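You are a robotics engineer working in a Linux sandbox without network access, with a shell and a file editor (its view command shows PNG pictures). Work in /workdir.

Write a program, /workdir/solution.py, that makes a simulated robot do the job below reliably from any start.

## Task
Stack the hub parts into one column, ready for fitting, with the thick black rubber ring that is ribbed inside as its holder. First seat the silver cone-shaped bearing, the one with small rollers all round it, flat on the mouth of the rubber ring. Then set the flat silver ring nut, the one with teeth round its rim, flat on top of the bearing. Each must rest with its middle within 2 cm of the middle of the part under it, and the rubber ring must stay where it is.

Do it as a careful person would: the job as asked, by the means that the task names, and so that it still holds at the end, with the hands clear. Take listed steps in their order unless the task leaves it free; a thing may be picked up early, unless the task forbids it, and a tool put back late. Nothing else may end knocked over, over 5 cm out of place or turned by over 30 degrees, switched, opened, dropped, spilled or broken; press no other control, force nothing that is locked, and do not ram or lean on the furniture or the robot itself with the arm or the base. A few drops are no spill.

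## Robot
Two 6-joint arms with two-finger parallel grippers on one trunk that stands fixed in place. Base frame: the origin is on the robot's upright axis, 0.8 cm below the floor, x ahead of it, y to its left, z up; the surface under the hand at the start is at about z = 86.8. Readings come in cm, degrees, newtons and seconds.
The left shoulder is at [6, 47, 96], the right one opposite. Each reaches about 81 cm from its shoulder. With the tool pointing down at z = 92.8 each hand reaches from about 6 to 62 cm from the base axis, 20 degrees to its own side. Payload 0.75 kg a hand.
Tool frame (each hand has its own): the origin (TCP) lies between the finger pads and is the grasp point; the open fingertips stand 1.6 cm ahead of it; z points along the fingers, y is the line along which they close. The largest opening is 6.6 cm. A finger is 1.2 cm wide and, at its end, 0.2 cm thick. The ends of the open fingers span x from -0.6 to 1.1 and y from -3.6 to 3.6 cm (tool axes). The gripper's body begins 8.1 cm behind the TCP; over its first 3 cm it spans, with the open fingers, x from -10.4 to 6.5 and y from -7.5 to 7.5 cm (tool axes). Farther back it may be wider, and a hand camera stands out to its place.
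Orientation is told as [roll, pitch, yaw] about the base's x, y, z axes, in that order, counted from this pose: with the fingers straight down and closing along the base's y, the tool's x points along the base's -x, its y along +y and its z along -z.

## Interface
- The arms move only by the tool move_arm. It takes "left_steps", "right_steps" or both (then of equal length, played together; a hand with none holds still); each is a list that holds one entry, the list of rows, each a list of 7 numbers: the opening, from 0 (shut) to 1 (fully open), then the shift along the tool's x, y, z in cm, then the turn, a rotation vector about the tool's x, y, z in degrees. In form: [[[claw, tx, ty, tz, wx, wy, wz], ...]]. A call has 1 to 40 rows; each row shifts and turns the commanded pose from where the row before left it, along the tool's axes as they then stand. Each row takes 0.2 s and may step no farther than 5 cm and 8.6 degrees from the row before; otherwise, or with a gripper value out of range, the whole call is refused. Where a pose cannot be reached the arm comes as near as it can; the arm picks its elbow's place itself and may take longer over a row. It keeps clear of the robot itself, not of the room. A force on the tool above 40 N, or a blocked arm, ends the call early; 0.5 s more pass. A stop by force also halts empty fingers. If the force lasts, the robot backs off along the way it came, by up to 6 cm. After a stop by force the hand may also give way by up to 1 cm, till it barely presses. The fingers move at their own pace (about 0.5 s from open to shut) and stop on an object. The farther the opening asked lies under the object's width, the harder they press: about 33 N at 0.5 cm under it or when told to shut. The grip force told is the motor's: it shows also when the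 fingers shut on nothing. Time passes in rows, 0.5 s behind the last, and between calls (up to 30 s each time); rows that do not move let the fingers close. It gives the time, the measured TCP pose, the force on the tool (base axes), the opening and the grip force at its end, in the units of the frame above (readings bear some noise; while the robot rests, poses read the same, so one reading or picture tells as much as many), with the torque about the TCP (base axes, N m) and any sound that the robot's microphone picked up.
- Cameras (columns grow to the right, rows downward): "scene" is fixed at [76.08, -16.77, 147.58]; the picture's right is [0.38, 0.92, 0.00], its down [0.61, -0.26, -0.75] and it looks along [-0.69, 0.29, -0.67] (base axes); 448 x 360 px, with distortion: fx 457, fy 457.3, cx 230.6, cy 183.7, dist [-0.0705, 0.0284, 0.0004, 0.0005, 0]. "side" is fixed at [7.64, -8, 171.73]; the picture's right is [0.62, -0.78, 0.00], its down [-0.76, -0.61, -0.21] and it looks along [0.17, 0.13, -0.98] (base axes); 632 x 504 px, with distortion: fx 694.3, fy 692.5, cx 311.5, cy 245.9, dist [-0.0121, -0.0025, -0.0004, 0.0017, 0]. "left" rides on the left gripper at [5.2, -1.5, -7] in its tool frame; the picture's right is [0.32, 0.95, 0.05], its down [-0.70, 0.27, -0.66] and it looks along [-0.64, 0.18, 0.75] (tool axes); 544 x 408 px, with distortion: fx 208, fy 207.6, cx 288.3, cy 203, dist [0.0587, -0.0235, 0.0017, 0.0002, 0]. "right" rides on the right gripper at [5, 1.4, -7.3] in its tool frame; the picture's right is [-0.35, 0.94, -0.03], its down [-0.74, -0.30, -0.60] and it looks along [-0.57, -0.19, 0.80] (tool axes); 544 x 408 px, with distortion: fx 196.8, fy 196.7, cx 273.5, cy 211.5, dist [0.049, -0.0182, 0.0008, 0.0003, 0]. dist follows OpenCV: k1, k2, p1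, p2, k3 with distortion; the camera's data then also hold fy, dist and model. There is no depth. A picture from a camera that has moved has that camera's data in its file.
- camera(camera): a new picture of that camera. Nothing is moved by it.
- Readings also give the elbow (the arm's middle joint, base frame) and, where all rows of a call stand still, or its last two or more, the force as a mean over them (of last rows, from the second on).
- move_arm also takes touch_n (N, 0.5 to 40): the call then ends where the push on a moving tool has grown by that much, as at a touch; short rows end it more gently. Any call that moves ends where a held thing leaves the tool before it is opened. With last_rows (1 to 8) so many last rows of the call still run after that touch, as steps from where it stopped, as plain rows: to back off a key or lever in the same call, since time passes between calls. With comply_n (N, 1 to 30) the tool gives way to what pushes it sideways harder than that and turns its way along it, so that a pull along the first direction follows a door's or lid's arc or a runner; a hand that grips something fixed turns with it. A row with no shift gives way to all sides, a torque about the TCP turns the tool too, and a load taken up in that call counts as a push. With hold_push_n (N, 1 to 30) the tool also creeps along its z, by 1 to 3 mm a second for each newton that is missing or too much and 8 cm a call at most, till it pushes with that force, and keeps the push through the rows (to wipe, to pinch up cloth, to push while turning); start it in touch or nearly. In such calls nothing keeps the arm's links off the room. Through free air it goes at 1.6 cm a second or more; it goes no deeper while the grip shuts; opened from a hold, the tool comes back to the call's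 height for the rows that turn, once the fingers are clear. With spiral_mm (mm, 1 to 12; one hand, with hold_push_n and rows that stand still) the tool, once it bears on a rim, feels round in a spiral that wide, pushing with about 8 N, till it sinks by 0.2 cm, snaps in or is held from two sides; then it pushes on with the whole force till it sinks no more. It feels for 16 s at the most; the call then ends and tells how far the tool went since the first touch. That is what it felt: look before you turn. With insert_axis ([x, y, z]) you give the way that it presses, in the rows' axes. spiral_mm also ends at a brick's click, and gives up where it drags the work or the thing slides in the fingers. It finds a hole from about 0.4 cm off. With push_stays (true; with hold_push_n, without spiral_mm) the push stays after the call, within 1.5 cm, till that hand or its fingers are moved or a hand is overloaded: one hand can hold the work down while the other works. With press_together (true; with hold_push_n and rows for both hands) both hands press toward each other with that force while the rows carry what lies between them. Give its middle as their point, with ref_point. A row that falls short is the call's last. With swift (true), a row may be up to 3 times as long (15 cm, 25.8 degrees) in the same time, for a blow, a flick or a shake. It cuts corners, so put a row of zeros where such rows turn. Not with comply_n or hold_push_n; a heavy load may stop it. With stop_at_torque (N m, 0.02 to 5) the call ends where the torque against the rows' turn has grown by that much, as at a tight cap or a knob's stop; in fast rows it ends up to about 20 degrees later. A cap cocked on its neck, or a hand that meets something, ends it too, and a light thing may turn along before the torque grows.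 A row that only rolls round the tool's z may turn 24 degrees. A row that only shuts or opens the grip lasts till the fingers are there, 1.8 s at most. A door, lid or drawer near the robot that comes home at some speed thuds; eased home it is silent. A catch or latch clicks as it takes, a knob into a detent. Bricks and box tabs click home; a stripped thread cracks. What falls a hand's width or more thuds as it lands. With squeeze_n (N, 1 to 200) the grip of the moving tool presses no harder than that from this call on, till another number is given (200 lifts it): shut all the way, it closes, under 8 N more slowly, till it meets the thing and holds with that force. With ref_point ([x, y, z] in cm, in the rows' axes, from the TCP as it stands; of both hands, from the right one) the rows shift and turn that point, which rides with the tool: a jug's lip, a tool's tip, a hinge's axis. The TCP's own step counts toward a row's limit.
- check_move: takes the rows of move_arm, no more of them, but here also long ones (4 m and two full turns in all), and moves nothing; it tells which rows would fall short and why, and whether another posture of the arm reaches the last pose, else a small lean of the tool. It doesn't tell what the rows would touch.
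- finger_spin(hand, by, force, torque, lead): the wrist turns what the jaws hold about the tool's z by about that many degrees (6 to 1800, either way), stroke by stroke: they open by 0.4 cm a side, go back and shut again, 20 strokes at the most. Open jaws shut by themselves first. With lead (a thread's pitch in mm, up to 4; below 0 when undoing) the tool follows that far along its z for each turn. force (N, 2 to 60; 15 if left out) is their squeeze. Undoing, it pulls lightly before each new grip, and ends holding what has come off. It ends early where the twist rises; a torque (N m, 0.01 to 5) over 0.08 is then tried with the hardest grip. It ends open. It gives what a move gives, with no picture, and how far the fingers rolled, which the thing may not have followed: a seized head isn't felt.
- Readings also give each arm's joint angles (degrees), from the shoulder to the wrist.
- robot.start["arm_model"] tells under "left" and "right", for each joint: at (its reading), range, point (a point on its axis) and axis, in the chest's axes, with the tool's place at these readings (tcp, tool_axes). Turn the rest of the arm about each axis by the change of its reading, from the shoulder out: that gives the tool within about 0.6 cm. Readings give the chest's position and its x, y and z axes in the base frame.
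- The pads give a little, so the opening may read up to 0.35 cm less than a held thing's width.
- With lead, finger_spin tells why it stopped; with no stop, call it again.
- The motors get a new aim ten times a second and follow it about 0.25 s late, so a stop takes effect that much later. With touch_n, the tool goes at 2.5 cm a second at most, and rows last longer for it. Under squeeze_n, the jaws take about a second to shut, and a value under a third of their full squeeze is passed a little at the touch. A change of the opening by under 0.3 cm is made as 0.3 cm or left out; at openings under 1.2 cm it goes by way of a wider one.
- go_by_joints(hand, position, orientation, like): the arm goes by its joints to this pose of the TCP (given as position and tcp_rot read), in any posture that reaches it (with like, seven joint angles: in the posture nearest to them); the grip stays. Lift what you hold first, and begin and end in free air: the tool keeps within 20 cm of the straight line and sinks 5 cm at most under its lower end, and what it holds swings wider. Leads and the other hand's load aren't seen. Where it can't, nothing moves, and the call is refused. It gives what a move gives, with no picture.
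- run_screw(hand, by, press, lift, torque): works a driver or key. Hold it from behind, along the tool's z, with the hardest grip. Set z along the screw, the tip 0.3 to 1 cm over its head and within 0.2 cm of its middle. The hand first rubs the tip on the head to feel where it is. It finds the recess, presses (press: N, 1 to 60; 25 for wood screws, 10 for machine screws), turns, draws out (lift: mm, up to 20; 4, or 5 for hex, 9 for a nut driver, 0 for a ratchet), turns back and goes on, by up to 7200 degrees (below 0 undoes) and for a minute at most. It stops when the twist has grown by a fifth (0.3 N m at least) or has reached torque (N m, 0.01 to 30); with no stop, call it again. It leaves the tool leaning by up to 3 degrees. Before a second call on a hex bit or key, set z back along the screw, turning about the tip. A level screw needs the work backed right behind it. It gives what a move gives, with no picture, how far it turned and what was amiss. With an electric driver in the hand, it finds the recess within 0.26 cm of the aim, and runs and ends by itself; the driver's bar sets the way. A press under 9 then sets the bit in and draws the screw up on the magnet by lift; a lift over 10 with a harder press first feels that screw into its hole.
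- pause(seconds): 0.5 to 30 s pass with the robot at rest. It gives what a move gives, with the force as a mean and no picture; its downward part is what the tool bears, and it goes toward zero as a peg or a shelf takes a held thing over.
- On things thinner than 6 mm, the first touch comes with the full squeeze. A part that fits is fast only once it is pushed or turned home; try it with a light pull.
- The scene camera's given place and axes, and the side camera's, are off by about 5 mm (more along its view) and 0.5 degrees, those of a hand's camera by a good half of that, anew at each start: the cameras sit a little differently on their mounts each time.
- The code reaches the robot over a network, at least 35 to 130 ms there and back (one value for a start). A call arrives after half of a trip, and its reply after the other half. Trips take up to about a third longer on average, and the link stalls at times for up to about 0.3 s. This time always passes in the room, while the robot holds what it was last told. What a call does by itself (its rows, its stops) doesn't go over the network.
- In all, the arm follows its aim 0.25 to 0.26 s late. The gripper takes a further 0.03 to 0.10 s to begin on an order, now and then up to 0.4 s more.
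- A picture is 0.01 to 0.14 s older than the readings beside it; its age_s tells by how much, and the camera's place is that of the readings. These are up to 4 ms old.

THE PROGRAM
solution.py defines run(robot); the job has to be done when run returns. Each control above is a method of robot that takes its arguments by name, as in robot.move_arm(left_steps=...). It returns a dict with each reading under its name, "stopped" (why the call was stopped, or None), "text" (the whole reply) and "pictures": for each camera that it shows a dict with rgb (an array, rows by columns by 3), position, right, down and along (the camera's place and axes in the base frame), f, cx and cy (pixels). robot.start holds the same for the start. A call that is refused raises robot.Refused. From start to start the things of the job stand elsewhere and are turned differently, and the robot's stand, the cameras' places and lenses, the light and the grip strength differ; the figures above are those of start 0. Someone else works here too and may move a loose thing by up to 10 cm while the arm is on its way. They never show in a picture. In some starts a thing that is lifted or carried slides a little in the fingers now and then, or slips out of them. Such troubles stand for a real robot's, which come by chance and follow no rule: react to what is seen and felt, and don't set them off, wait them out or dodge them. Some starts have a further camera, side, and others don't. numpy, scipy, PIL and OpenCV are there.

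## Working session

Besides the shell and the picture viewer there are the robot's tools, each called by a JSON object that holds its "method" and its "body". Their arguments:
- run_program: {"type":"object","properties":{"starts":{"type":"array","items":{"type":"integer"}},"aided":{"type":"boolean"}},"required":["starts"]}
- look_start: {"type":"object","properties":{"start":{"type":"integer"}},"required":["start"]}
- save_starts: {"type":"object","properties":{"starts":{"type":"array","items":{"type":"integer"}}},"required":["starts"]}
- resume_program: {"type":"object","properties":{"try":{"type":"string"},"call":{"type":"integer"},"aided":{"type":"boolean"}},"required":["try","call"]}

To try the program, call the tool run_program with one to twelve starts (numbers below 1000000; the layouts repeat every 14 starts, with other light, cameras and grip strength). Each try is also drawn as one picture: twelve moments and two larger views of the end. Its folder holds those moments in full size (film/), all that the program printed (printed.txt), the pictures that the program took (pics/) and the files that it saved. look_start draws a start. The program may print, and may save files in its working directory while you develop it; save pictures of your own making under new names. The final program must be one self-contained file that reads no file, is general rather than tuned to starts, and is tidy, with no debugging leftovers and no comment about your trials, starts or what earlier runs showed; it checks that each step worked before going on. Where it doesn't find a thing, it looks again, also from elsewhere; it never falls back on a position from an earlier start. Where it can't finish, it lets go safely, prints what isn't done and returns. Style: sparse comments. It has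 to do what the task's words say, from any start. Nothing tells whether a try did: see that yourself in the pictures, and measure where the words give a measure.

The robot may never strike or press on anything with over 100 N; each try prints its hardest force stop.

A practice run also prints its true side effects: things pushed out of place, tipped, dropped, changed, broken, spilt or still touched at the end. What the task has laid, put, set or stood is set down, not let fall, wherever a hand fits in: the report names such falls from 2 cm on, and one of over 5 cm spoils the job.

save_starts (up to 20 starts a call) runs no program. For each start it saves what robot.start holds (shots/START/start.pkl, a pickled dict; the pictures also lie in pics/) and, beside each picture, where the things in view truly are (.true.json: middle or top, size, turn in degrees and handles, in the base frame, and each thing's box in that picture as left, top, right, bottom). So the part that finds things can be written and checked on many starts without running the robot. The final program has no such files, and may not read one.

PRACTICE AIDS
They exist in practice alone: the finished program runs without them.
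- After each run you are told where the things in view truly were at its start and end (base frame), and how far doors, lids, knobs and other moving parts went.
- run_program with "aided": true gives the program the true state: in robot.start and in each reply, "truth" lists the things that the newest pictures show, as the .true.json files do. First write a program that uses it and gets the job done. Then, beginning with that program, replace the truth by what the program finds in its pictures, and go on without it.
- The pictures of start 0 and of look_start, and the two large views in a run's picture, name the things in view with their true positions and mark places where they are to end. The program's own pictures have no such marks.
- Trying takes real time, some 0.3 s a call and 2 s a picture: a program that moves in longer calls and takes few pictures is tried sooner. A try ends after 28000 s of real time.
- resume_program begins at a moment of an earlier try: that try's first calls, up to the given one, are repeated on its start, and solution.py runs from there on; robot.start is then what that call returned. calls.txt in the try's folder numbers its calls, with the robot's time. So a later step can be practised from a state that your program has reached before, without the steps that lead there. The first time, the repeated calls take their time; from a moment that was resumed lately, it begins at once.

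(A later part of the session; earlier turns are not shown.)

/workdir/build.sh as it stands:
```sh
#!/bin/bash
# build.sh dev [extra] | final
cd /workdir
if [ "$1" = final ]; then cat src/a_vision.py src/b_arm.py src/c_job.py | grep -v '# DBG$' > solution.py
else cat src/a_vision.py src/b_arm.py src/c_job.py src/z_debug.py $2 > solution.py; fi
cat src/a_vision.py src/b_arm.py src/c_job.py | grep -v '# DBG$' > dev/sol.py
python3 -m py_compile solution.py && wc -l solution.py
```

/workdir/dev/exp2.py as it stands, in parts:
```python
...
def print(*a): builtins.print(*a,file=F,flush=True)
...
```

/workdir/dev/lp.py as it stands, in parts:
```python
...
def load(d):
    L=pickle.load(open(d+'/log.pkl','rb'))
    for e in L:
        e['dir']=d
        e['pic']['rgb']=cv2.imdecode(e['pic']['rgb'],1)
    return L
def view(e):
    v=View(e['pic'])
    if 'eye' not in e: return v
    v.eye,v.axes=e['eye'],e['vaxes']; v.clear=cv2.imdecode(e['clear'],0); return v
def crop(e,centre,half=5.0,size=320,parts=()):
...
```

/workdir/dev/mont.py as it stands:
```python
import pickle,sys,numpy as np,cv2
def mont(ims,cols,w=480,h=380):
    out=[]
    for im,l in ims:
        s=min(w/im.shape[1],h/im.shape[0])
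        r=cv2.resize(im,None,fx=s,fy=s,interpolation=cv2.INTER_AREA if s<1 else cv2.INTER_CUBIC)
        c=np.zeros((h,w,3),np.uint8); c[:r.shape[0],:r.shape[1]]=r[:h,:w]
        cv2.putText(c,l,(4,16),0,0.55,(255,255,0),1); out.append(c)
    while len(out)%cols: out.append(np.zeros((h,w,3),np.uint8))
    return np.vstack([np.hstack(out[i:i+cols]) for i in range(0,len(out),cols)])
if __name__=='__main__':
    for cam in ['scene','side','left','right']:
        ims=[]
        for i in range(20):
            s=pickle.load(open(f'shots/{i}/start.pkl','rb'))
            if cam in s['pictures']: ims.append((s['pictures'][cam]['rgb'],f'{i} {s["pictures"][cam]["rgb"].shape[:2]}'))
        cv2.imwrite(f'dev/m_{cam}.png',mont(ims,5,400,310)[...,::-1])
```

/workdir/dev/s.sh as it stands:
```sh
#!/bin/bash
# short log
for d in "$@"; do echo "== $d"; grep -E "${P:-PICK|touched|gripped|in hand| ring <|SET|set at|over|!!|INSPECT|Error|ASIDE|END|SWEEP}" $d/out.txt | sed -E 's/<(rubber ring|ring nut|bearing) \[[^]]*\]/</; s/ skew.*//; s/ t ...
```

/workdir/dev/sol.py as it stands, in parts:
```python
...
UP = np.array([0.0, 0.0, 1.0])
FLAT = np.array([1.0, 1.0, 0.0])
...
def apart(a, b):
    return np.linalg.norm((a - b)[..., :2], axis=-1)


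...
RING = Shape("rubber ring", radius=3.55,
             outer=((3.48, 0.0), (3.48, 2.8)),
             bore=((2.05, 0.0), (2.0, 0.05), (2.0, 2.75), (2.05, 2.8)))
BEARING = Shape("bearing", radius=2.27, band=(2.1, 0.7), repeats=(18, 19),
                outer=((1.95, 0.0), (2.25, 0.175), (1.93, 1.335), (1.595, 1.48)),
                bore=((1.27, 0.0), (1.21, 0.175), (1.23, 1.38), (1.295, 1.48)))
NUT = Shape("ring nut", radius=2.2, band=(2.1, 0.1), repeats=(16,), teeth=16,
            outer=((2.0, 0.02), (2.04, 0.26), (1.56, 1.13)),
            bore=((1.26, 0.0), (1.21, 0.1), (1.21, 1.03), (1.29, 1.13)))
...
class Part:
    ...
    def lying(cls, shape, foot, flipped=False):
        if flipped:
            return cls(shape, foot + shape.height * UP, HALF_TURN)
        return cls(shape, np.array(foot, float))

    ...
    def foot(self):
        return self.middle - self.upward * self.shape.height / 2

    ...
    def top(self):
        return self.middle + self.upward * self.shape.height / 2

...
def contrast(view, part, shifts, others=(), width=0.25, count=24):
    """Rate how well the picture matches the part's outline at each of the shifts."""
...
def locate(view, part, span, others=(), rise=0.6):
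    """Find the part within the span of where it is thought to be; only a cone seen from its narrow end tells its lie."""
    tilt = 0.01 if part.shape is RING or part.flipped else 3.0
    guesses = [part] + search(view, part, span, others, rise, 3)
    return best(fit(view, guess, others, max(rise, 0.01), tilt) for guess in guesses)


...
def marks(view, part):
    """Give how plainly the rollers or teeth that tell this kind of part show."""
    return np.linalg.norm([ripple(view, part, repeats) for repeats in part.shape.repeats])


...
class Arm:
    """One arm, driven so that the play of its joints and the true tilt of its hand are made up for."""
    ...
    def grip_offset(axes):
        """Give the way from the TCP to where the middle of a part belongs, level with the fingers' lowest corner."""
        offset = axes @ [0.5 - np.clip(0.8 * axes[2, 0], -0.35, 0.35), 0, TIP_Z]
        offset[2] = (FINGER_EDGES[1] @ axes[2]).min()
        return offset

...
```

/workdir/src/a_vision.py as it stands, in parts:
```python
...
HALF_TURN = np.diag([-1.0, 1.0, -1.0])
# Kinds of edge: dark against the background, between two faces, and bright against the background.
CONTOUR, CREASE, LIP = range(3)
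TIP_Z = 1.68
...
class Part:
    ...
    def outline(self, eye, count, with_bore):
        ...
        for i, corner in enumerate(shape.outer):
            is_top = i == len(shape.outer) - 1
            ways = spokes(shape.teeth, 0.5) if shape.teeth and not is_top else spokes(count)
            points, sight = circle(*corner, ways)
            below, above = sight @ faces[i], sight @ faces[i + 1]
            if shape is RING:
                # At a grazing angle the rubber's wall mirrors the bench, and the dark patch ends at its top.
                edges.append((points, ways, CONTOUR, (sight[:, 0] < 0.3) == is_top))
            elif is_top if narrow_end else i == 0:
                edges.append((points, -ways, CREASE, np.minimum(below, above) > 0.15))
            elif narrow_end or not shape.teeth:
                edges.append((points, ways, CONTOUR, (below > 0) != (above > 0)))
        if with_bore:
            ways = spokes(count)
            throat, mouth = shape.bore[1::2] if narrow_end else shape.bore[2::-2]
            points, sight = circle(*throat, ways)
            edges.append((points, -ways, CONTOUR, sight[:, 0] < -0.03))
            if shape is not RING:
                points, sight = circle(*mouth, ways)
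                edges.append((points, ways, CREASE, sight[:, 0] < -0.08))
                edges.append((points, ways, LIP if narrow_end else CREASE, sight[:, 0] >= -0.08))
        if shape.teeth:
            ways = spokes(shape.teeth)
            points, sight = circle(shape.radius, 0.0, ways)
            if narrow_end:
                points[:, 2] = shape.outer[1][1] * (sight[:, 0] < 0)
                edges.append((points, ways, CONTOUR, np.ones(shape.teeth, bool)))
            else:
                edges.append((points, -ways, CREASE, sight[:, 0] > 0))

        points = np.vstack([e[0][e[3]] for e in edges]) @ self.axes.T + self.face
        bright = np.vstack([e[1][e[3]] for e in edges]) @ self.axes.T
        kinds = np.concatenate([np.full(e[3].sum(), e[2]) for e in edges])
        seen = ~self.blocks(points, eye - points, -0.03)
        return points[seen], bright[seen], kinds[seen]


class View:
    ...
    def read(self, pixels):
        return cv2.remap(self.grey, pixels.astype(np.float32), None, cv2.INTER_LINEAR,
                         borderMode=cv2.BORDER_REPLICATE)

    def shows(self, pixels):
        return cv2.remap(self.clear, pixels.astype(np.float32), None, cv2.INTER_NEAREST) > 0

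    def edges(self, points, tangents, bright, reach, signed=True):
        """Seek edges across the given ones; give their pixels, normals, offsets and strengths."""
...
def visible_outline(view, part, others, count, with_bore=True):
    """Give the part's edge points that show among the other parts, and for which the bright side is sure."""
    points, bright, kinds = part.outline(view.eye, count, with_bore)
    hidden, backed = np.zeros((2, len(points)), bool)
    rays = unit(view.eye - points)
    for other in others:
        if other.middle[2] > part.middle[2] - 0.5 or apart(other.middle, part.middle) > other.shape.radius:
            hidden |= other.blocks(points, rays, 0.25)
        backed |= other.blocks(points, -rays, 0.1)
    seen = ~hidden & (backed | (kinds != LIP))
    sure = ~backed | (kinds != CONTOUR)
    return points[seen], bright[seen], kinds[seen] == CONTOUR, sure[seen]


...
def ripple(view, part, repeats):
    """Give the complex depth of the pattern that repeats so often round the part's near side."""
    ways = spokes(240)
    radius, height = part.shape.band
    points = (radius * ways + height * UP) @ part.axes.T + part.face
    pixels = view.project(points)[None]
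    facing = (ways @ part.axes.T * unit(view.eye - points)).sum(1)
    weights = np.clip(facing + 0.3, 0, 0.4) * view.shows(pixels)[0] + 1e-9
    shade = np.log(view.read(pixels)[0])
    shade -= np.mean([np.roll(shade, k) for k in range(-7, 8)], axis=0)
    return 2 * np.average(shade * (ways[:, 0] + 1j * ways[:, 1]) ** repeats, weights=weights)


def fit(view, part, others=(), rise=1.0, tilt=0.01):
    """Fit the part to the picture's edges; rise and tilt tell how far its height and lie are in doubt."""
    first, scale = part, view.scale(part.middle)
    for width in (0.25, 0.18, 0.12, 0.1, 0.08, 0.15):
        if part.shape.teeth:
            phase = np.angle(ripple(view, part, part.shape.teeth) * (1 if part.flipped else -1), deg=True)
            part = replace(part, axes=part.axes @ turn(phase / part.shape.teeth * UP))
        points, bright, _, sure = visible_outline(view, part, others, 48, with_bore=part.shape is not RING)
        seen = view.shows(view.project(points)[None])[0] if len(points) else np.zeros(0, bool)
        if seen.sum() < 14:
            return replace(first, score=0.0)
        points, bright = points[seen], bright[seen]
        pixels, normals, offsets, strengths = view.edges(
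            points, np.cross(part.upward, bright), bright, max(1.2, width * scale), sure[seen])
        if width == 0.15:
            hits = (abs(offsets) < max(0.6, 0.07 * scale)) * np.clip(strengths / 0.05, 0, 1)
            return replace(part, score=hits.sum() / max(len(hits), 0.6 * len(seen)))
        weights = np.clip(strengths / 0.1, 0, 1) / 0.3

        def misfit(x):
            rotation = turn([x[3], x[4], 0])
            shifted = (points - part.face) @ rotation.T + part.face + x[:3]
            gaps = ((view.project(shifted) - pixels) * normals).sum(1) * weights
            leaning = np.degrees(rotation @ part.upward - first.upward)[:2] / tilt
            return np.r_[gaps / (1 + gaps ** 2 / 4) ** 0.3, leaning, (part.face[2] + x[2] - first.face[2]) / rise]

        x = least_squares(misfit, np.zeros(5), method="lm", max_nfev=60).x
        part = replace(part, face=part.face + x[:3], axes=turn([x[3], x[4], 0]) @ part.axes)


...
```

View /workdir/dev/p.png

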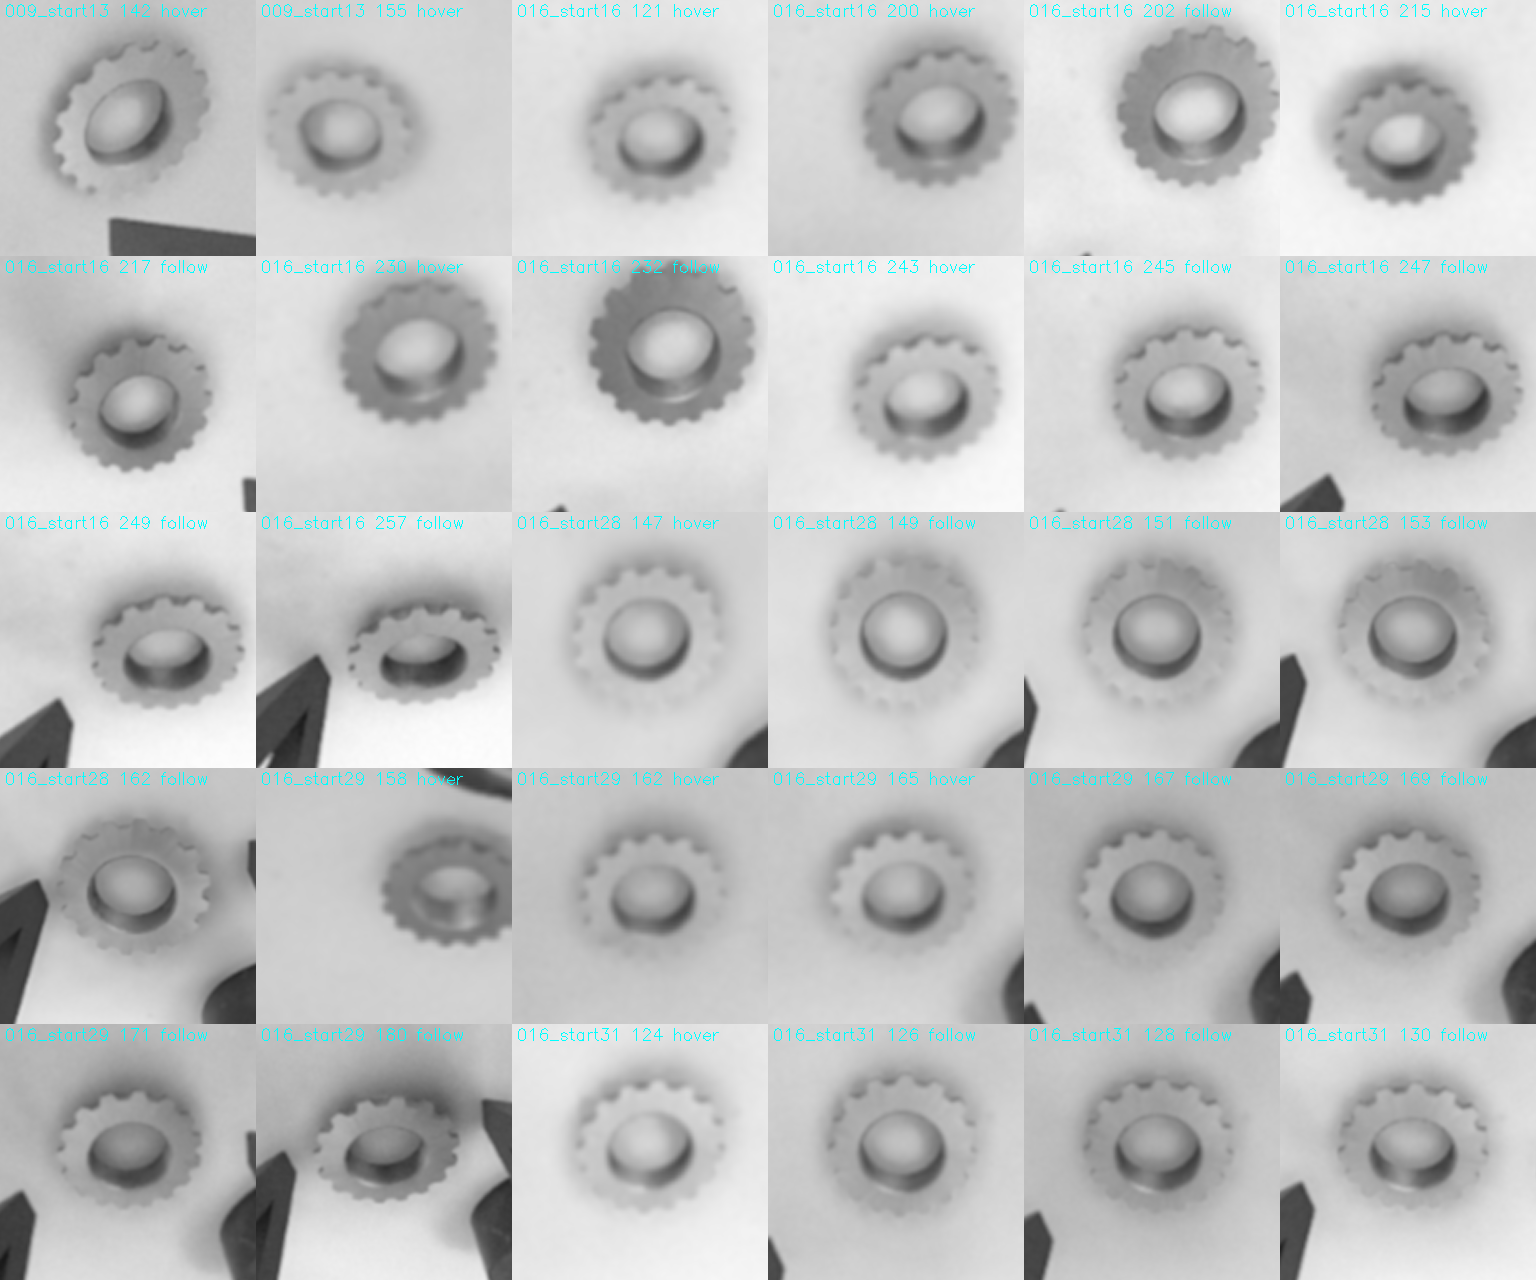

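```bash
cd /workdir && cp -r src src_v1 && cat > dev/tflip3.py <<'EOF'
import sys,glob
sys.path.insert(0,'/workdir/dev')
from lp import *
import pickle
S=pickle.load(open('dev/flips2.pkl','rb'))
SH={s.name:s for s in (RING,BEARING,NUT)}
ims=[];R=[]
for e in S:
    if e['name']!='ring nut': continue
    if e['tags'][0] not in('follow',) and e['tags'][1] not in ('find','pick'): continue
    c=np.array(e['truth'][e['name']]['centre'])
    v=view(e); st=[Part(SH[n],f,a) for n,f,a in e['stack']]
    p=locate(v,Part.lying(NUT,c-0.565*UP,True),3.0,st)
    others=[locate(v,Part.lying(k,p.foot,f),1.0,st) for k,f in((NUT,False),(BEARING,False),(BEARING,True))]
    R.append([p.score,marks(v,p),contrast(v,p,np.zeros((1,3)),st)[0],max(o.score+min(marks(v,o),.15) for o in others)])
    ims.append((crop(e,p.middle,3.4,192,[p]),f"{e['n']} {p.score:.2f} {R[-1][1]:.2f} {R[-1][2]:.2f} o{R[-1][3]:.2f}"))
R=np.array(R); np.set_printoptions(precision=2,suppress=True,linewidth=200)
for k in range(4): print(np.sort(R[:,k]))
print(np.sort(R[:,0]+np.minimum(R[:,1],.15)-R[:,3]))
cv2.imwrite('/workdir/dev/p.png',mont(ims,8,192,192))
EOF
python3 dev/tflip3.py
```

```text
[0.21 0.28 0.29 0.3  0.3  0.31 0.31 0.35 0.41 0.46 0.47 0.48 0.6  0.63 0.64 0.65 0.67 0.69 0.71 0.73 0.73 0.73 0.74 0.75 0.78 0.78 0.78 0.78 0.78 0.79 0.79 0.8  0.8  0.83 0.85 0.85 0.85 0.88 0.89]
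[0.01 0.01 0.01 0.02 0.02 0.02 0.02 0.02 0.03 0.03 0.03 0.04 0.04 0.04 0.05 0.05 0.05 0.05 0.06 0.06 0.07 0.07 0.07 0.07 0.08 0.1  0.1  0.1  0.1  0.11 0.11 0.11 0.12 0.12 0.13 0.14 0.14 0.16 0.17]
[-0.19 -0.09 -0.05 -0.02  0.06  0.16  0.22  0.23  0.23  0.26  0.29  0.33  0.34  0.36  0.36  0.37  0.37  0.4   0.4   0.41  0.43  0.46  0.47  0.48  0.52  0.54  0.54  0.57  0.57  0.67  0.69  0.71  0.72
  0.73  0.74  0.75  0.76  0.77  0.82]
[0.44 0.5  0.51 0.52 0.52 0.52 0.52 0.52 0.52 0.53 0.53 0.53 0.53 0.54 0.54 0.55 0.55 0.56 0.56 0.56 0.56 0.56 0.57 0.57 0.57 0.57 0.58 0.59 0.59 0.59 0.61 0.61 0.61 0.62 0.64 0.64 0.65 0.66 1.04]
[-0.7  -0.3  -0.27 -0.21 -0.2  -0.19 -0.19 -0.17 -0.02 -0.01 -0.01  0.04  0.07  0.09  0.14  0.16  0.16  0.17  0.18  0.21  0.23  0.23  0.25  0.26  0.26  0.27  0.3   0.31  0.33  0.33  0.33  0.33  0.34
  0.34  0.37  0.38  0.38  0.38  0.42]
```

View /workdir/dev/p.png

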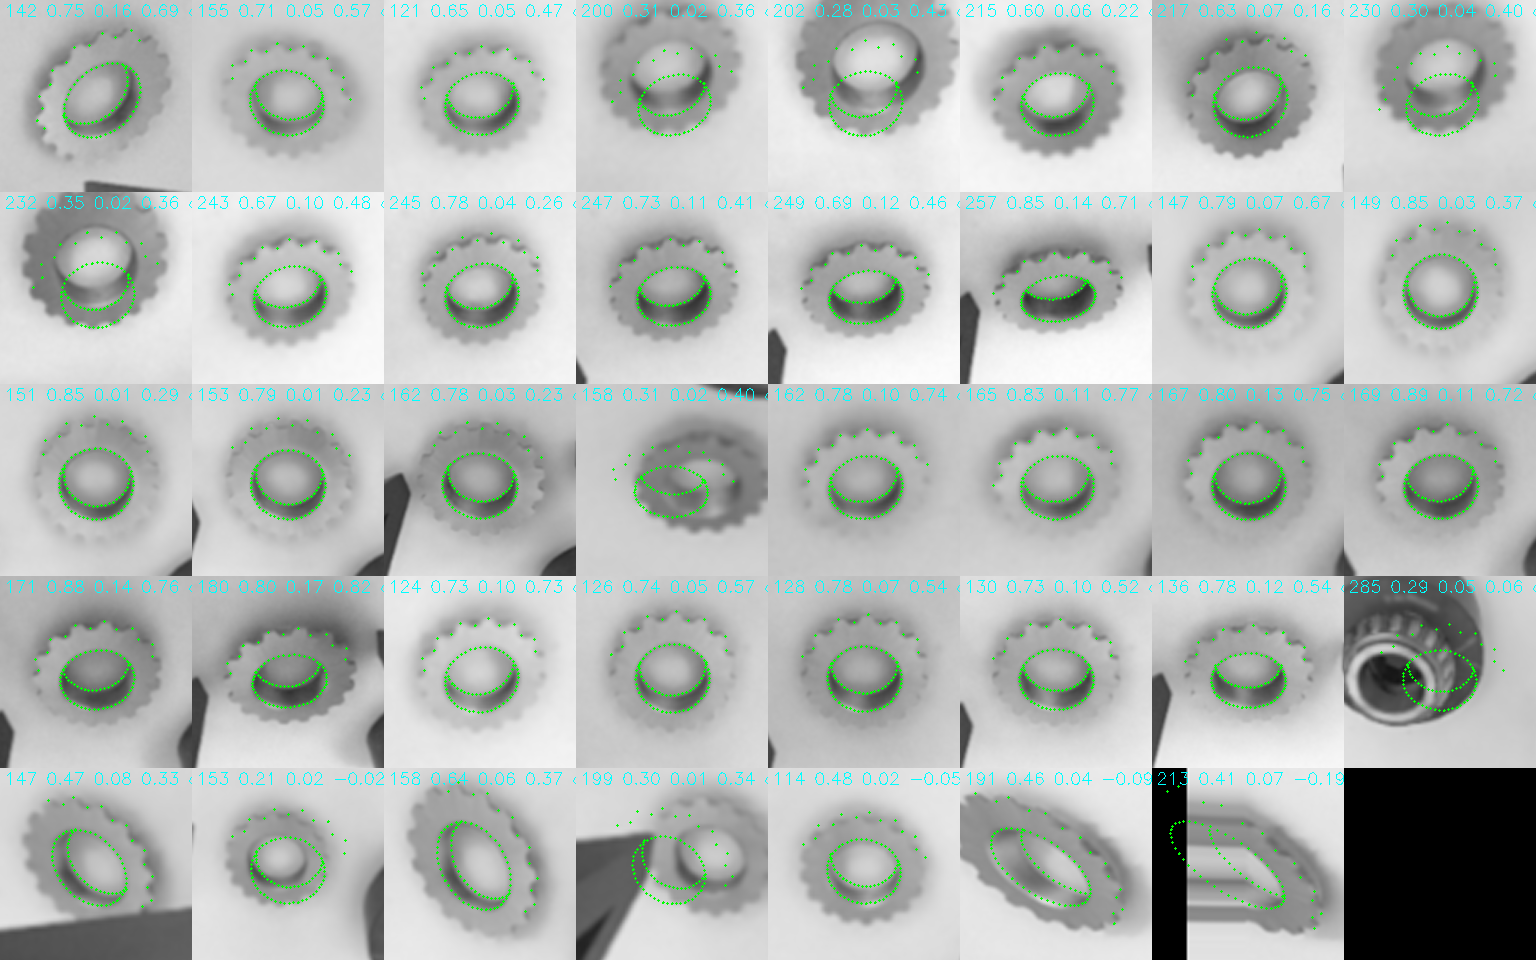

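```bash
cd /workdir && python3 - <<'EOF'
import re
s=open('src/a_vision.py').read()
s=s.replace('''# Kinds of edge: dark against the background, between two faces, and bright against the background.
CONTOUR, CREASE, LIP = range(3)''','''# Kinds of edge: dark against the background, between two faces, bright against it, and either of these.
CONTOUR, CREASE, LIP, EITHER = range(4)''')
s=s.replace('''            elif is_top if narrow_end else i == 0:
                edges.append((points, -ways, CREASE, np.minimum(below, above) > 0.15))
''','''            elif is_top if narrow_end else i == 0:
                edges.append((points, -ways, CREASE, np.minimum(below, above) > 0.15))
                if shape.teeth and not narrow_end:
                    edges.append((points, ways, CONTOUR, above < 0))
''')
s=s.replace("LIP if narrow_end else CREASE, sight","LIP if narrow_end else EITHER, sight")
s=s.replace('''            if narrow_end:
                points[:, 2] = shape.outer[1][1] * (sight[:, 0] < 0)
                edges.append((points, ways, CONTOUR, np.ones(shape.teeth, bool)))
            else:
                edges.append((points, -ways, CREASE, sight[:, 0] > 0))
''','''            points[:, 2] = shape.outer[1][1] * (sight[:, 0] < 0) * narrow_end
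            edges.append((points, ways, CONTOUR, narrow_end | (sight[:, 0] < 0)))
            edges.append((points, -ways, EITHER, ~narrow_end & (sight[:, 0] > 0)))
''')
s=s.replace("    sure = ~backed | (kinds != CONTOUR)\n","    sure = np.where(kinds == CONTOUR, ~backed, kinds != EITHER)\n")
open('src/a_vision.py','w').write(s)
EOF
./build.sh dev >/dev/null; python3 dev/tflip3.py
python3 - <<'EOF'
s=open('/workdir/src/a_vision.py').read()
s=s.replace('''    weights = np.clip(facing + 0.3, 0, 0.4) * view.shows(pixels)[0] + 1e-9
''','''    # Seen from the wide face, teeth show light on the near side and dark on the far one.
    weights = np.clip(0.15 - facing, -0.4, 0.4) if part.flipped and part.shape.teeth else np.clip(facing + 0.3, 0, 0.4)
    weights *= view.shows(pixels)[0]
''')
s=s.replace("    return 2 * np.average(shade * (ways[:, 0] + 1j * ways[:, 1]) ** repeats, weights=weights)","    return 2 * (weights * shade) @ (ways[:, 0] + 1j * ways[:, 1]) ** repeats / (abs(weights).sum() + 1e-6)")
s=s.replace("phase = np.angle(ripple(view, part, part.shape.teeth) * (1 if part.flipped else -1), deg=True)","phase = np.angle(-ripple(view, part, part.shape.teeth), deg=True)")
open('/workdir/src/a_vision.py','w').write(s)
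EOF
./build.sh dev >/dev/null; python3 dev/tflip3.py
```

```text
[0.4  0.49 0.58 0.59 0.61 0.65 0.67 0.67 0.68 0.68 0.69 0.69 0.69 0.71 0.72 0.73 0.73 0.74 0.74 0.75 0.75 0.75 0.75 0.75 0.76 0.77 0.78 0.79 0.79 0.81 0.81 0.81 0.83 0.83 0.85 0.86 0.87 0.89 0.91]
[0.   0.01 0.01 0.01 0.01 0.01 0.02 0.03 0.03 0.03 0.05 0.06 0.06 0.06 0.06 0.07 0.07 0.07 0.08 0.08 0.08 0.09 0.1  0.1  0.1  0.1  0.1  0.11 0.11 0.11 0.13 0.13 0.13 0.14 0.14 0.14 0.14 0.14 0.19]
[0.28 0.32 0.4  0.43 0.44 0.45 0.49 0.49 0.5  0.52 0.55 0.55 0.55 0.56 0.57 0.58 0.59 0.6  0.6  0.61 0.61 0.61 0.61 0.61 0.61 0.62 0.63 0.64 0.64 0.65 0.65 0.65 0.66 0.66 0.67 0.69 0.71 0.73 0.74]
[0.45 0.49 0.49 0.51 0.52 0.52 0.53 0.53 0.53 0.53 0.54 0.54 0.54 0.54 0.54 0.54 0.55 0.55 0.55 0.55 0.56 0.56 0.56 0.57 0.57 0.57 0.57 0.58 0.59 0.6  0.6  0.6  0.61 0.63 0.64 0.64 0.66 0.66 1.05]
[-0.64  0.04  0.07  0.1   0.11  0.12  0.13  0.15  0.16  0.17  0.19  0.21  0.21  0.22  0.22  0.24  0.24  0.25  0.26  0.26  0.26  0.28  0.28  0.29  0.3   0.31  0.31  0.33  0.34  0.35  0.36  0.36  0.36
  0.39  0.39  0.4   0.4   0.41  0.41]
[0.36 0.54 0.64 0.65 0.68 0.69 0.7  0.7  0.7  0.71 0.72 0.72 0.72 0.72 0.74 0.74 0.75 0.75 0.75 0.75 0.75 0.76 0.76 0.77 0.77 0.78 0.78 0.79 0.79 0.8  0.8  0.81 0.81 0.81 0.84 0.85 0.86 0.89 0.91]
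[0.02 0.02 0.02 0.02 0.02 0.03 0.03 0.03 0.04 0.04 0.05 0.05 0.05 0.05 0.05 0.06 0.06 0.06 0.08 0.08 0.08 0.09 0.09 0.1  0.1  0.1  0.11 0.11 0.11 0.12 0.12 0.13 0.13 0.14 0.15 0.16 0.16 0.17 0.18]
[0.21 0.25 0.33 0.36 0.42 0.45 0.45 0.46 0.46 0.47 0.47 0.48 0.56 0.56 0.57 0.58 0.58 0.59 0.6  0.61 0.61 0.61 0.61 0.62 0.62 0.63 0.63 0.63 0.65 0.65 0.65 0.65 0.66 0.66 0.67 0.69 0.7  0.73 0.73]
[0.45 0.48 0.49 0.52 0.52 0.53 0.53 0.53 0.53 0.53 0.53 0.53 0.54 0.54 0.54 0.55 0.55 0.55 0.55 0.56 0.56 0.56 0.57 0.57 0.57 0.57 0.58 0.58 0.58 0.58 0.59 0.6  0.61 0.63 0.64 0.66 0.66 0.67 0.81]
[-0.44  0.15  0.2   0.2   0.2   0.2   0.2   0.21  0.22  0.22  0.23  0.23  0.24  0.24  0.24  0.24  0.24  0.25  0.26  0.27  0.27  0.27  0.29  0.29  0.3   0.3   0.31  0.31  0.31  0.33  0.33  0.34  0.35
  0.35  0.36  0.39  0.39  0.39  0.41]
```

View /workdir/dev/p.png

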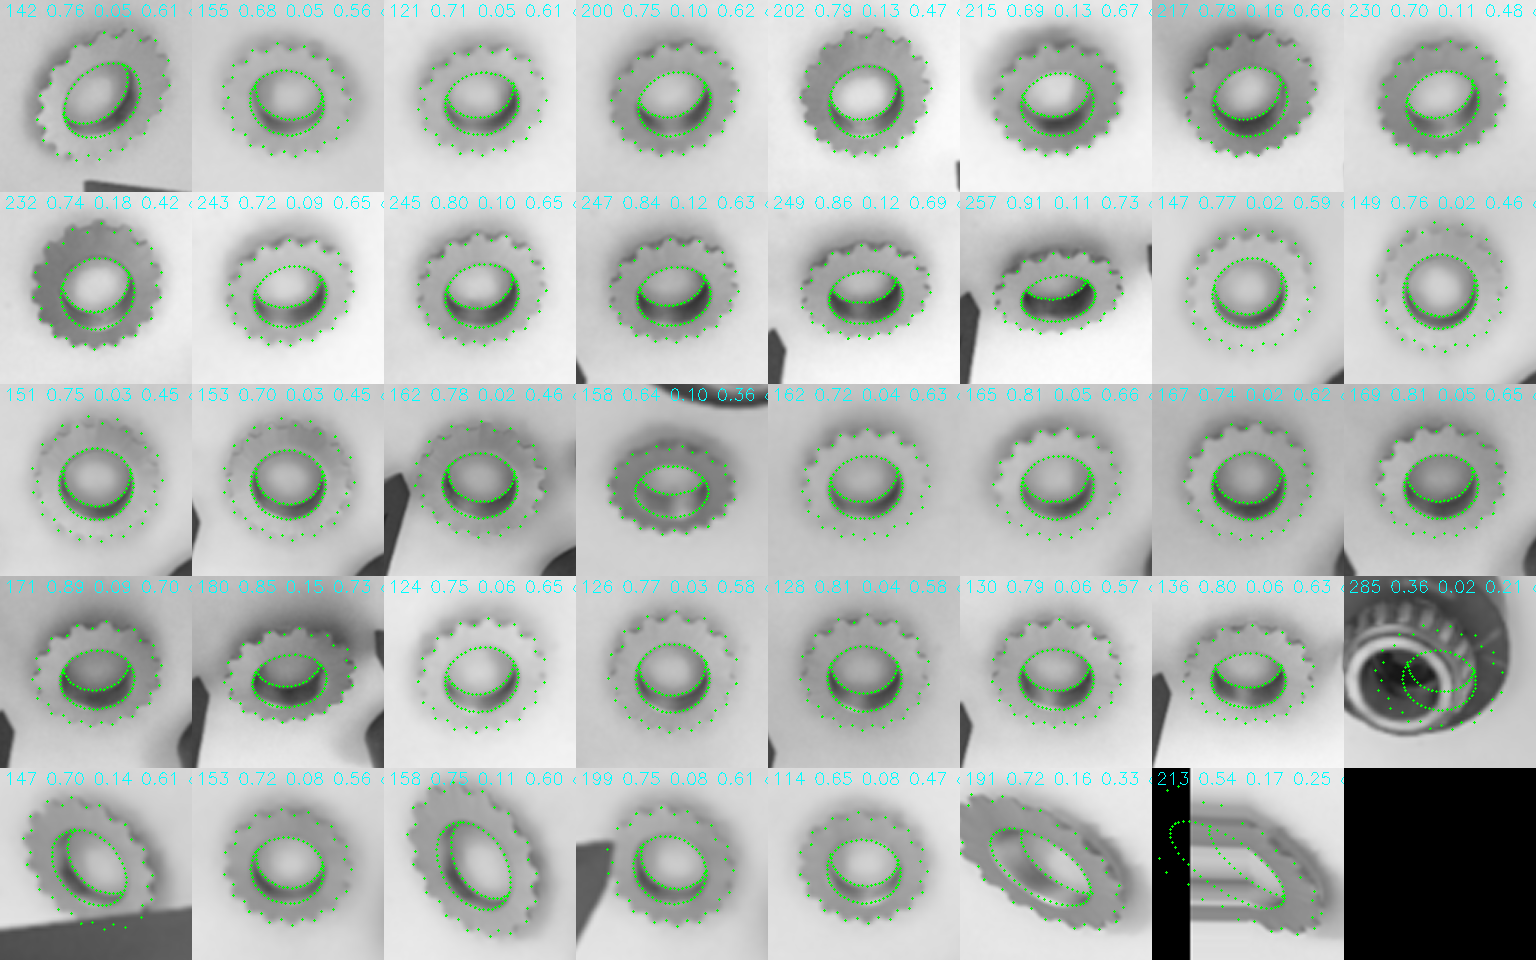

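```bash
cd /workdir && cat > dev/trec.py <<'EOF'
import sys,glob
sys.path.insert(0,'/workdir/dev')
from lp import *
import pickle
SH={s.name:s for s in (RING,BEARING,NUT)}
R={}
E=[]
for d in sorted(glob.glob('runs/01[345]_start*')):
    E+=[e for e in load(d) if e['tags'][:2]==['hover','find'] and e['stack']]
E+=[e for e in pickle.load(open('dev/flips2.pkl','rb')) if e['name']=='bearing' and e['tags'][0] in('hover','follow')]
for e in E:
    v=view(e); st=[Part(SH[n],f,a) for n,f,a in e['stack']]
    name=min(('bearing','ring nut'),key=lambda n: apart(np.array(e['truth'][n]['centre']),e['p']) if n in e['truth'] else 99)
    t=e['truth'][name]; c=np.array(t['centre'])
    if apart(c,e['p'])>7 or 15<t['tilt']<165 or c[2]>st[0].top[2]: continue
    spot=np.r_[c[:2],st[0].foot[2]]
    ps={(k.name,f):locate(v,Part.lying(k,spot,f),3.6,st) for k in (BEARING,NUT) for f in (False,True)}
    val={k:p.score+min(marks(v,p),.15) for k,p in ps.items()}
    k=(name,t['tilt']>90); p=ps[k]
    o=max((q for q in val if q!=k),key=val.get)
    R.setdefault(k,[]).append((p.score,p.score+marks(v,p),val[k]-val[o],val[o]))
np.set_printoptions(precision=2,suppress=True,linewidth=200)
for k,r in R.items():
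    r=np.array(r); print(k,len(r)); print(' score',np.sort(r[:,0])[:6],' +marks',np.sort(r[:,1])[:6]); print(' margin',np.sort(r[:,2])[:6],' other',np.sort(r[:,3])[-6:])
EOF
python3 dev/trec.py
```

```text
('bearing', False) 16
 score [0.94 0.94 0.95 0.96 0.96 0.96]  +marks [1.15 1.18 1.18 1.18 1.18 1.19]
 margin [0.28 0.28 0.29 0.29 0.3  0.3 ]  other [0.81 0.81 0.82 0.83 0.83 0.84]
('ring nut', False) 49
 score [0.79 0.84 0.87 0.88 0.88 0.89]  +marks [1.01 1.04 1.06 1.08 1.09 1.09]
 margin [0.1  0.1  0.15 0.15 0.18 0.18]  other [0.89 0.89 0.9  0.92 0.94 0.95]
('bearing', True) 4
 score [0.8  0.81 0.82 0.85]  +marks [0.9  0.91 0.93 0.94]
 margin [0.2  0.21 0.23 0.26]  other [0.65 0.7  0.71 0.72]
```

```bash
cd /workdir && for s in 33 34; do P='DROP|SWEEP|PROPPED|SETBACK|END|PICK|ASIDE|leads|follow' N=200 W=150 dev/s.sh runs/016_start$s | sed -n '/DROP ring nut/,$p' | head -24; grep -E "rec True" runs/016_start$s/out.txt | grep "t180" | head -3; done
```

```text
134 DROP ring nut 1.7 r 8.0 h 0.5 180
135 SETBACK the ring nut left the fingers
144 leads ring nut ([38.6, 5.2], 0.66)
151 leads ring nut ([32.5, 0.4], 0.75) ([34.2, 1.3], 0.58) ([38.6, 5.2], 0.67)
156 leads ring nut ([40.6, 2.5], 0.64) ([31.7, 0.9], 0.58)
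162 leads ring nut ([57.4, 9.8], 0.63) ([69.0, 16.6], 0.6)
168 leads ring nut ([66.5, 19.1], 0.6)
174 leads ring nut
177 leads ring nut ([69.7, 11.7], 0.69)
180 leads ring nut ([67.5, 16.9], 0.65) ([56.1, 10.4], 0.61) ([64.0, 24.3], 0.6)
183 SETBACK the ring nut is nowhere to be seen
192 leads ring nut ([38.6, 5.2], 0.64) ([34.2, 1.3], 0.61)
203 leads ring nut ([32.6, 0.4], 0.75) ([34.2, 1.3], 0.59) ([38.6, 5.2], 0.67)
205 leads ring nut ([40.6, 2.4], 0.63)
211 leads ring nut ([57.5, 9.8], 0.65) ([68.9, 16.5], 0.61)
217 leads ring nut
220 leads ring nut
223 leads ring nut ([69.5, 12.0], 0.65)
226 leads ring nut ([67.8, 17.1], 0.63)
229 SETBACK the ring nut is nowhere to be seen
237 leads ring nut
240 leads ring nut ([32.5, 0.4], 0.74) ([34.2, 1.3], 0.59) ([38.6, 5.2], 0.67)
247 leads ring nut ([31.7, 0.9], 0.59)
250 leads ring nut ([57.3, 9.7], 0.65) ([62.3, 21.5], 0.6)
147 rec True <ring nut [34.62 1.73 83.67] tilt [-0. -0.] sc 0.22 d [1.92 1.43 -1.36] t180> 0.013
153 rec True <ring nut [31.89 0.46 85.48] tilt [-0. 0.] sc 0.63 d [-0.81 0.16 0.44] t180> 0.033
158 rec True <ring nut [36.62 -0.35 85.46] tilt [-0. 0.] sc 0.05 d [3.92 -0.65 0.42] t180> 0.042
102 DROP ring nut 3.1 r 11.0 h 0.6 180
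103 SETBACK the ring nut left the fingers
112 leads ring nut ([46.3, 8.1], 0.72) ([60.0, 29.6], 0.58)
120 leads ring nut ([46.9, 6.7], 0.72) ([46.3, 8.1], 0.72) ([46.7, 8.3], 0.59) ([39.0, 13.0], 0.72) ([60.1, 29.6], 0.59)
125 leads ring nut ([39.0, 13.6], 0.61) ([62.1, 29.7], 0.6) ([46.3, 7.6], 0.58)
128 leads ring nut ([45.7, 6.5], 0.61) ([60.7, 29.1], 0.6)
131 leads ring nut
134 leads ring nut
137 leads ring nut ([63.3, 12.7], 0.6) ([61.1, 10.9], 0.59) ([47.0, 7.2], 0.62) ([63.3, -10.1], 0.62)
146 leads ring nut ([44.9, 5.9], 0.68)
146 SETBACK the ring nut is nowhere to be seen
153 leads ring nut ([38.9, 12.9], 0.67) ([46.1, 7.9], 0.67) ([60.0, 29.6], 0.59)
165 leads ring nut ([46.9, 6.7], 0.71) ([46.3, 8.1], 0.7) ([39.0, 13.0], 0.73) ([46.7, 8.3], 0.59) ([60.0, 29.6], 0.58)
167 leads ring nut ([46.3, 7.6], 0.66) ([39.0, 13.5], 0.62) ([61.9, 29.6], 0.61)
170 leads ring nut ([45.7, 6.5], 0.61)
173 leads ring nut ([64.0, 17.5], 0.6)
179 leads ring nut
182 leads ring nut ([63.1, 12.9], 0.68) ([65.3, 15.0], 0.6) ([46.9, 7.3], 0.64)
188 leads ring nut ([44.9, 6.1], 0.71) ([55.2, 19.7], 0.59)
191 SETBACK the ring nut is nowhere to be seen
198 leads ring nut ([46.3, 8.1], 0.72) ([46.7, 8.3], 0.58) ([60.0, 29.6], 0.58)
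206 leads ring nut ([46.9, 6.7], 0.72) ([46.3, 8.1], 0.7) ([46.7, 8.3], 0.59) ([39.0, 13.0], 0.73) ([60.1, 29.6], 0.58)
211 leads ring nut ([46.3, 7.5], 0.65) ([39.0, 13.5], 0.62) ([62.1, 29.7], 0.61) ([56.9, 22.5], 0.59)
217 leads ring nut ([45.7, 6.5], 0.58)
114 rec True <ring nut [44.42 9.37 90.49] tilt [-0. 0.] sc 0.29 d [-2.18 2.07 3.75] t180> 0.001
116 rec True <ring nut [59.6 29.22 86.42] tilt [-0. 0.] sc 0.40 d [13. 21.92 -0.31] t180> 0.031
122 rec True <ring nut [35.4 9.54 86.29] tilt [0. 0.] sc 0.03 d [-11.2 2.24 -0.45] t180> 0.031
```

```bash
cd /workdir && cat > dev/trec2.py <<'EOF'
import sys,glob
sys.path.insert(0,'/workdir/dev')
from lp import *
SH={s.name:s for s in (RING,BEARING,NUT)}
E=[];seen=[]
for d in sorted(glob.glob('runs/016_start*')):
    for e in load(d):
        if e['tags'][:2]==['hover','find'] and e['stack']:
            key=np.r_[e['p'],e['truth']['ring nut']['centre']]
            if not any(abs(key-k).max()<1 for k in seen): seen.append(key); E.append(e)
R=[]
for e in E:
    v=view(e); st=[Part(SH[n],f,a) for n,f,a in e['stack']]
    spot=e['p']+Arm.grip_offset(e['R'])-8*(UP+0.4*e['R'][:,0]*FLAT); spot[2]=st[0].foot[2]
    ps=[locate(v,Part.lying(k,spot,f),3.6,st) for k in (BEARING,NUT) for f in (False,True)]
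    p=max(ps,key=lambda p:p.score+min(marks(v,p),.15))
    t=e['truth'][p.shape.name]
    right=np.linalg.norm(p.middle-t['centre'])<2.2 and p.flipped==(t['tilt']>90)
    R.append((right,p.score+marks(v,p),p,e,contrast(v,p,np.zeros((1,3)),st)[0],apart(p.foot,st[0].foot),p.foot[2]-spot[2]))
ims=[]
for right in (True,False):
    rr=sorted([r for r in R if r[0]==right],key=lambda r:r[1]*(1 if right else -1))
    print(right,len(rr))
    for r in rr[:12 if not right else 4]:
        print('  ',r[3]['dir'][-7:],r[3]['n'],r[2].shape.name,r[2].flipped,'sc %.2f sum %.2f con %.2f r %.1f dz %.1f tilt %.0f'%(r[2].score,r[1],*r[4:],r[2].tilt))
        ims.append((crop(r[3],r[2].middle,4,192,[r[2]]),f"{r[3]['n']} {r[1]:.2f}"))
cv2.imwrite('/workdir/dev/p.png',mont(ims,8,192,192))
EOF
python3 dev/trec2.py; sed -i 's/    R.setdefault(k,\[\])/    if val[k]-val[o]<0.2: print(e["dir"],e["n"],k,o,[(round(q.score,2),round(marks(v,q),2),round(q.tilt),round(q.foot[2]-spot[2],1)) for q in (p,ps[o])])\n    R.setdefault(k,[])/' dev/trec.py; python3 dev/trec.py | grep runs | sed 's/np.float64//g'
```

```text
True 25
   start34 114 ring nut True sc 0.65 sum 0.73 con 0.48 r 11.1 dz -0.1 tilt 0
   start29 162 ring nut True sc 0.73 sum 0.77 con 0.65 r 9.0 dz 0.3 tilt 0
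   start16 121 ring nut True sc 0.72 sum 0.77 con 0.60 r 12.4 dz -0.4 tilt 0
   start28 147 ring nut True sc 0.76 sum 0.78 con 0.59 r 9.2 dz 0.7 tilt 0
False 35
   start31 160 ring nut False sc 0.81 sum 0.82 con 0.66 r 1.1 dz 3.3 tilt 2
   start31 407 ring nut False sc 0.56 sum 0.58 con 0.55 r 38.1 dz 2.6 tilt 11
   start29 158 bearing False sc 0.53 sum 0.58 con 0.11 r 0.1 dz -0.0 tilt 3
   start34 139 ring nut False sc 0.51 sum 0.54 con 0.62 r 26.8 dz 0.9 tilt 20
   start34 116 ring nut False sc 0.49 sum 0.53 con 0.73 r 27.4 dz -0.6 tilt 11
   start34 143 ring nut False sc 0.50 sum 0.52 con 0.46 r 32.8 dz -0.5 tilt 19
   start34 175 bearing False sc 0.45 sum 0.50 con 0.47 r 26.8 dz 1.5 tilt 19
   start31 294 ring nut False sc 0.43 sum 0.49 con 0.50 r 40.0 dz 0.7 tilt 2
   start31 376 ring nut True sc 0.42 sum 0.48 con 0.41 r 33.9 dz -1.6 tilt 0
   start33 346 bearing False sc 0.46 sum 0.48 con 0.64 r 31.7 dz 0.1 tilt 19
   start33 256 ring nut True sc 0.44 sum 0.47 con 0.46 r 31.0 dz -1.5 tilt 0
   start33 183 ring nut False sc 0.42 sum 0.46 con 0.39 r 31.9 dz 0.7 tilt 2
runs/014_start4 56 ('ring nut', False) ('bearing', False) [(np.float32(0.94), (0.25), 6, (0.7)), (np.float32(0.87), (0.07), 9, (-0.0))]
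runs/014_start7 135 ('ring nut', False) ('bearing', False) [(np.float32(0.94), (0.28), 0, (0.3)), (np.float32(0.82), (0.07), 6, (-0.7))]
runs/014_start7 459 ('ring nut', False) ('bearing', False) [(np.float32(0.93), (0.28), 0, (0.2)), (np.float32(0.82), (0.07), 5, (-0.7))]
runs/015_start14 69 ('ring nut', False) ('bearing', False) [(np.float32(0.94), (0.3), 2, (0.1)), (np.float32(0.83), (0.06), 7, (-0.8))]
runs/015_start16 52 ('ring nut', False) ('bearing', False) [(np.float32(0.91), (0.18), 4, (0.8)), (np.float32(0.81), (0.07), 10, (-0.1))]
runs/015_start16 337 ('ring nut', False) ('bearing', False) [(np.float32(0.9), (0.21), 1, (0.5)), (np.float32(0.76), (0.09), 6, (-0.4))]
runs/015_start16 408 ('ring nut', False) ('bearing', False) [(np.float32(0.88), (0.2), 2, (0.4)), (np.float32(0.77), (0.08), 6, (-0.4))]
runs/015_start16 460 ('ring nut', False) ('bearing', False) [(np.float32(0.9), (0.19), 1, (0.7)), (np.float32(0.76), (0.09), 6, (-0.3))]
runs/015_start18 67 ('ring nut', False) ('bearing', False) [(np.float32(0.87), (0.17), 7, (0.8)), (np.float32(0.86), (0.06), 11, (0.0))]
runs/015_start22 9 ('ring nut', False) ('bearing', False) [(np.float32(0.88), (0.2), 1, (0.3)), (np.float32(0.83), (0.06), 6, (-0.5))]
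runs/015_start22 58 ('ring nut', False) ('bearing', False) [(np.float32(0.92), (0.21), 2, (0.3)), (np.float32(0.81), (0.08), 6, (-0.5))]
runs/015_start22 97 ('ring nut', False) ('bearing', False) [(np.float32(0.89), (0.23), 1, (0.3)), (np.float32(0.87), (0.08), 5, (-0.5))]
```

View /workdir/dev/p.png

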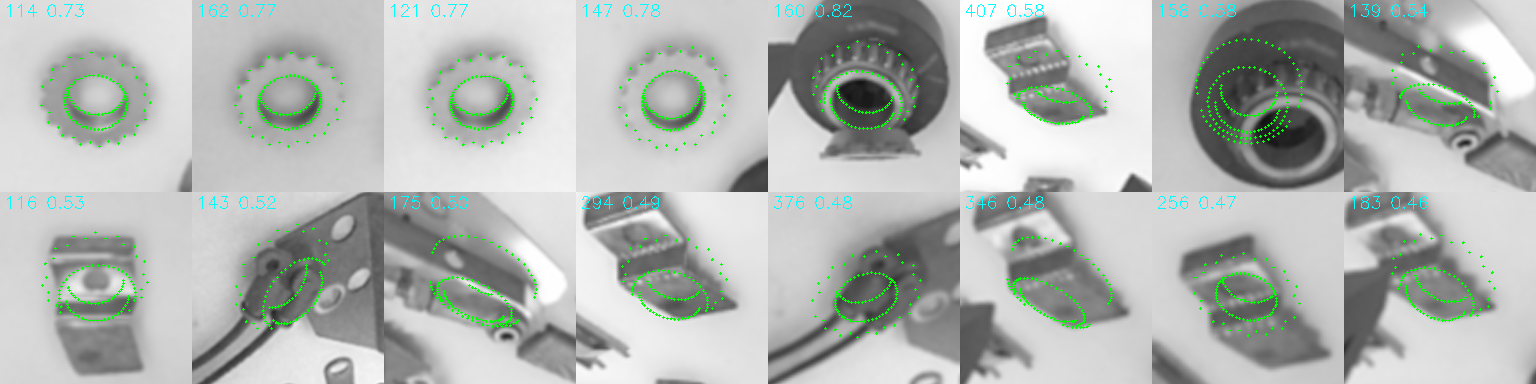

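```bash
cd /workdir && P='DROP|SWEEP|PROPPED|SETBACK|END|PICK|ASIDE|INSPECT' N=200 W=150 dev/s.sh runs/016_start31 | sed -n '/DROP ring nut/,$p' | head -40; cat > dev/v1.py <<'EOF'
import sys
sys.path.insert(0,'/workdir/dev')
from lp import *
ims=[]
for a in sys.argv[1:]:
    d,n0=a.split(':')
    for e in load(d):
        if e['tags'][:2]==['hover','review'] and e['n']>=int(n0):
            ims.append((crop(e,e['stack'][0][1]+3*UP,7,300),f"{d[-7:]} {e['n']} {e['arm']}"))
cv2.imwrite('/workdir/dev/p.png',mont(ims[:15],5,300,300))
EOF
python3 dev/v1.py runs/016_start31:140
```

```text
112 DROP ring nut 3.7 r 9.9 h 0.5 180
113 SETBACK the ring nut left the fingers
117 INSPECT 2 < sc 0.00 d [-0.39 -0.05 0.08] t1> [-0.04 -0.07 0. ]
120 INSPECT 2 < sc 0.00 d [-0.42 -0. 0.08] t1> [-0.05 -0.07 0. ]
124 PICK right < sc 0.00 d [-0.49 -0.08 0.2 ] t180> 13 0
145 DROP ring nut 2.0 r 2.2 h 4.2 138
146 SETBACK the ring nut left the fingers
150 INSPECT 2 < sc 0.00 d [-0.39 0.05 0.07] t1> [-0.05 -0.04 0. ]
153 INSPECT 2 < sc 0.00 d [-0.39 -0.01 0.11] t1> [-0.04 -0.08 0. ]
160 PICK left < sc 0.00 d [-1.65 -0.9 -2.45] t138> 12 -20
196 SETBACK nothing bears the ring nut
198 ASIDE [36. 14. 86.97] 1.0 11.85356113166109
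201 SETBACK the ring nut left the fingers
206 INSPECT 1 < sc 0.00 d [-0.6 -0.75 0.2 ] t0>
209 INSPECT 1 < sc 0.00 d [-0.6 -0.72 0.23] t0>
209 PROPPED None
213 PICK left < sc 0.00 d [-0.48 -0.76 0.34] t0> 2 60
277 INSPECT 2 < sc 0.00 d [-0.36 -1.16 -0.14] t7> [0.25 -0.21 0. ]
312 SETBACK the ring nut is nowhere to be seen
315 INSPECT 2 < sc 0.00 d [-0.34 -1.18 -0.23] t7> [0.29 -0.23 0. ]
318 INSPECT 1 < sc 0.00 d [-0.72 -0.81 0.35] t0>
318 PROPPED None
343 SETBACK the bearing is nowhere to be seen
345 INSPECT 2 < sc 0.00 d [0.01 0.38 -0.46] t7> [0.28 0.4 0. ]
379 SETBACK the ring nut is nowhere to be seen
382 INSPECT 2 < sc 0.00 d [-0.42 -1.17 -0.21] t7> [0.22 -0.24 0. ]
385 INSPECT 2 < sc 0.00 d [-0.38 -1.14 -0.14] t7> [0.25 -0.22 0. ]
422 SETBACK the ring nut is nowhere to be seen
424 INSPECT 2 < sc 0.00 d [0.05 0.37 -0.51] t7> [0.28 0.35 0. ]
427 INSPECT 2 < sc 0.00 d [-0.02 0.31 -0.38] t7> [0.24 0.35 0. ]
470 SETBACK the ring nut is nowhere to be seen
473 END 2 ([-0.1, 0.1, 2.6], 7) ([0.3, -0.1, -1.3], 173)
```

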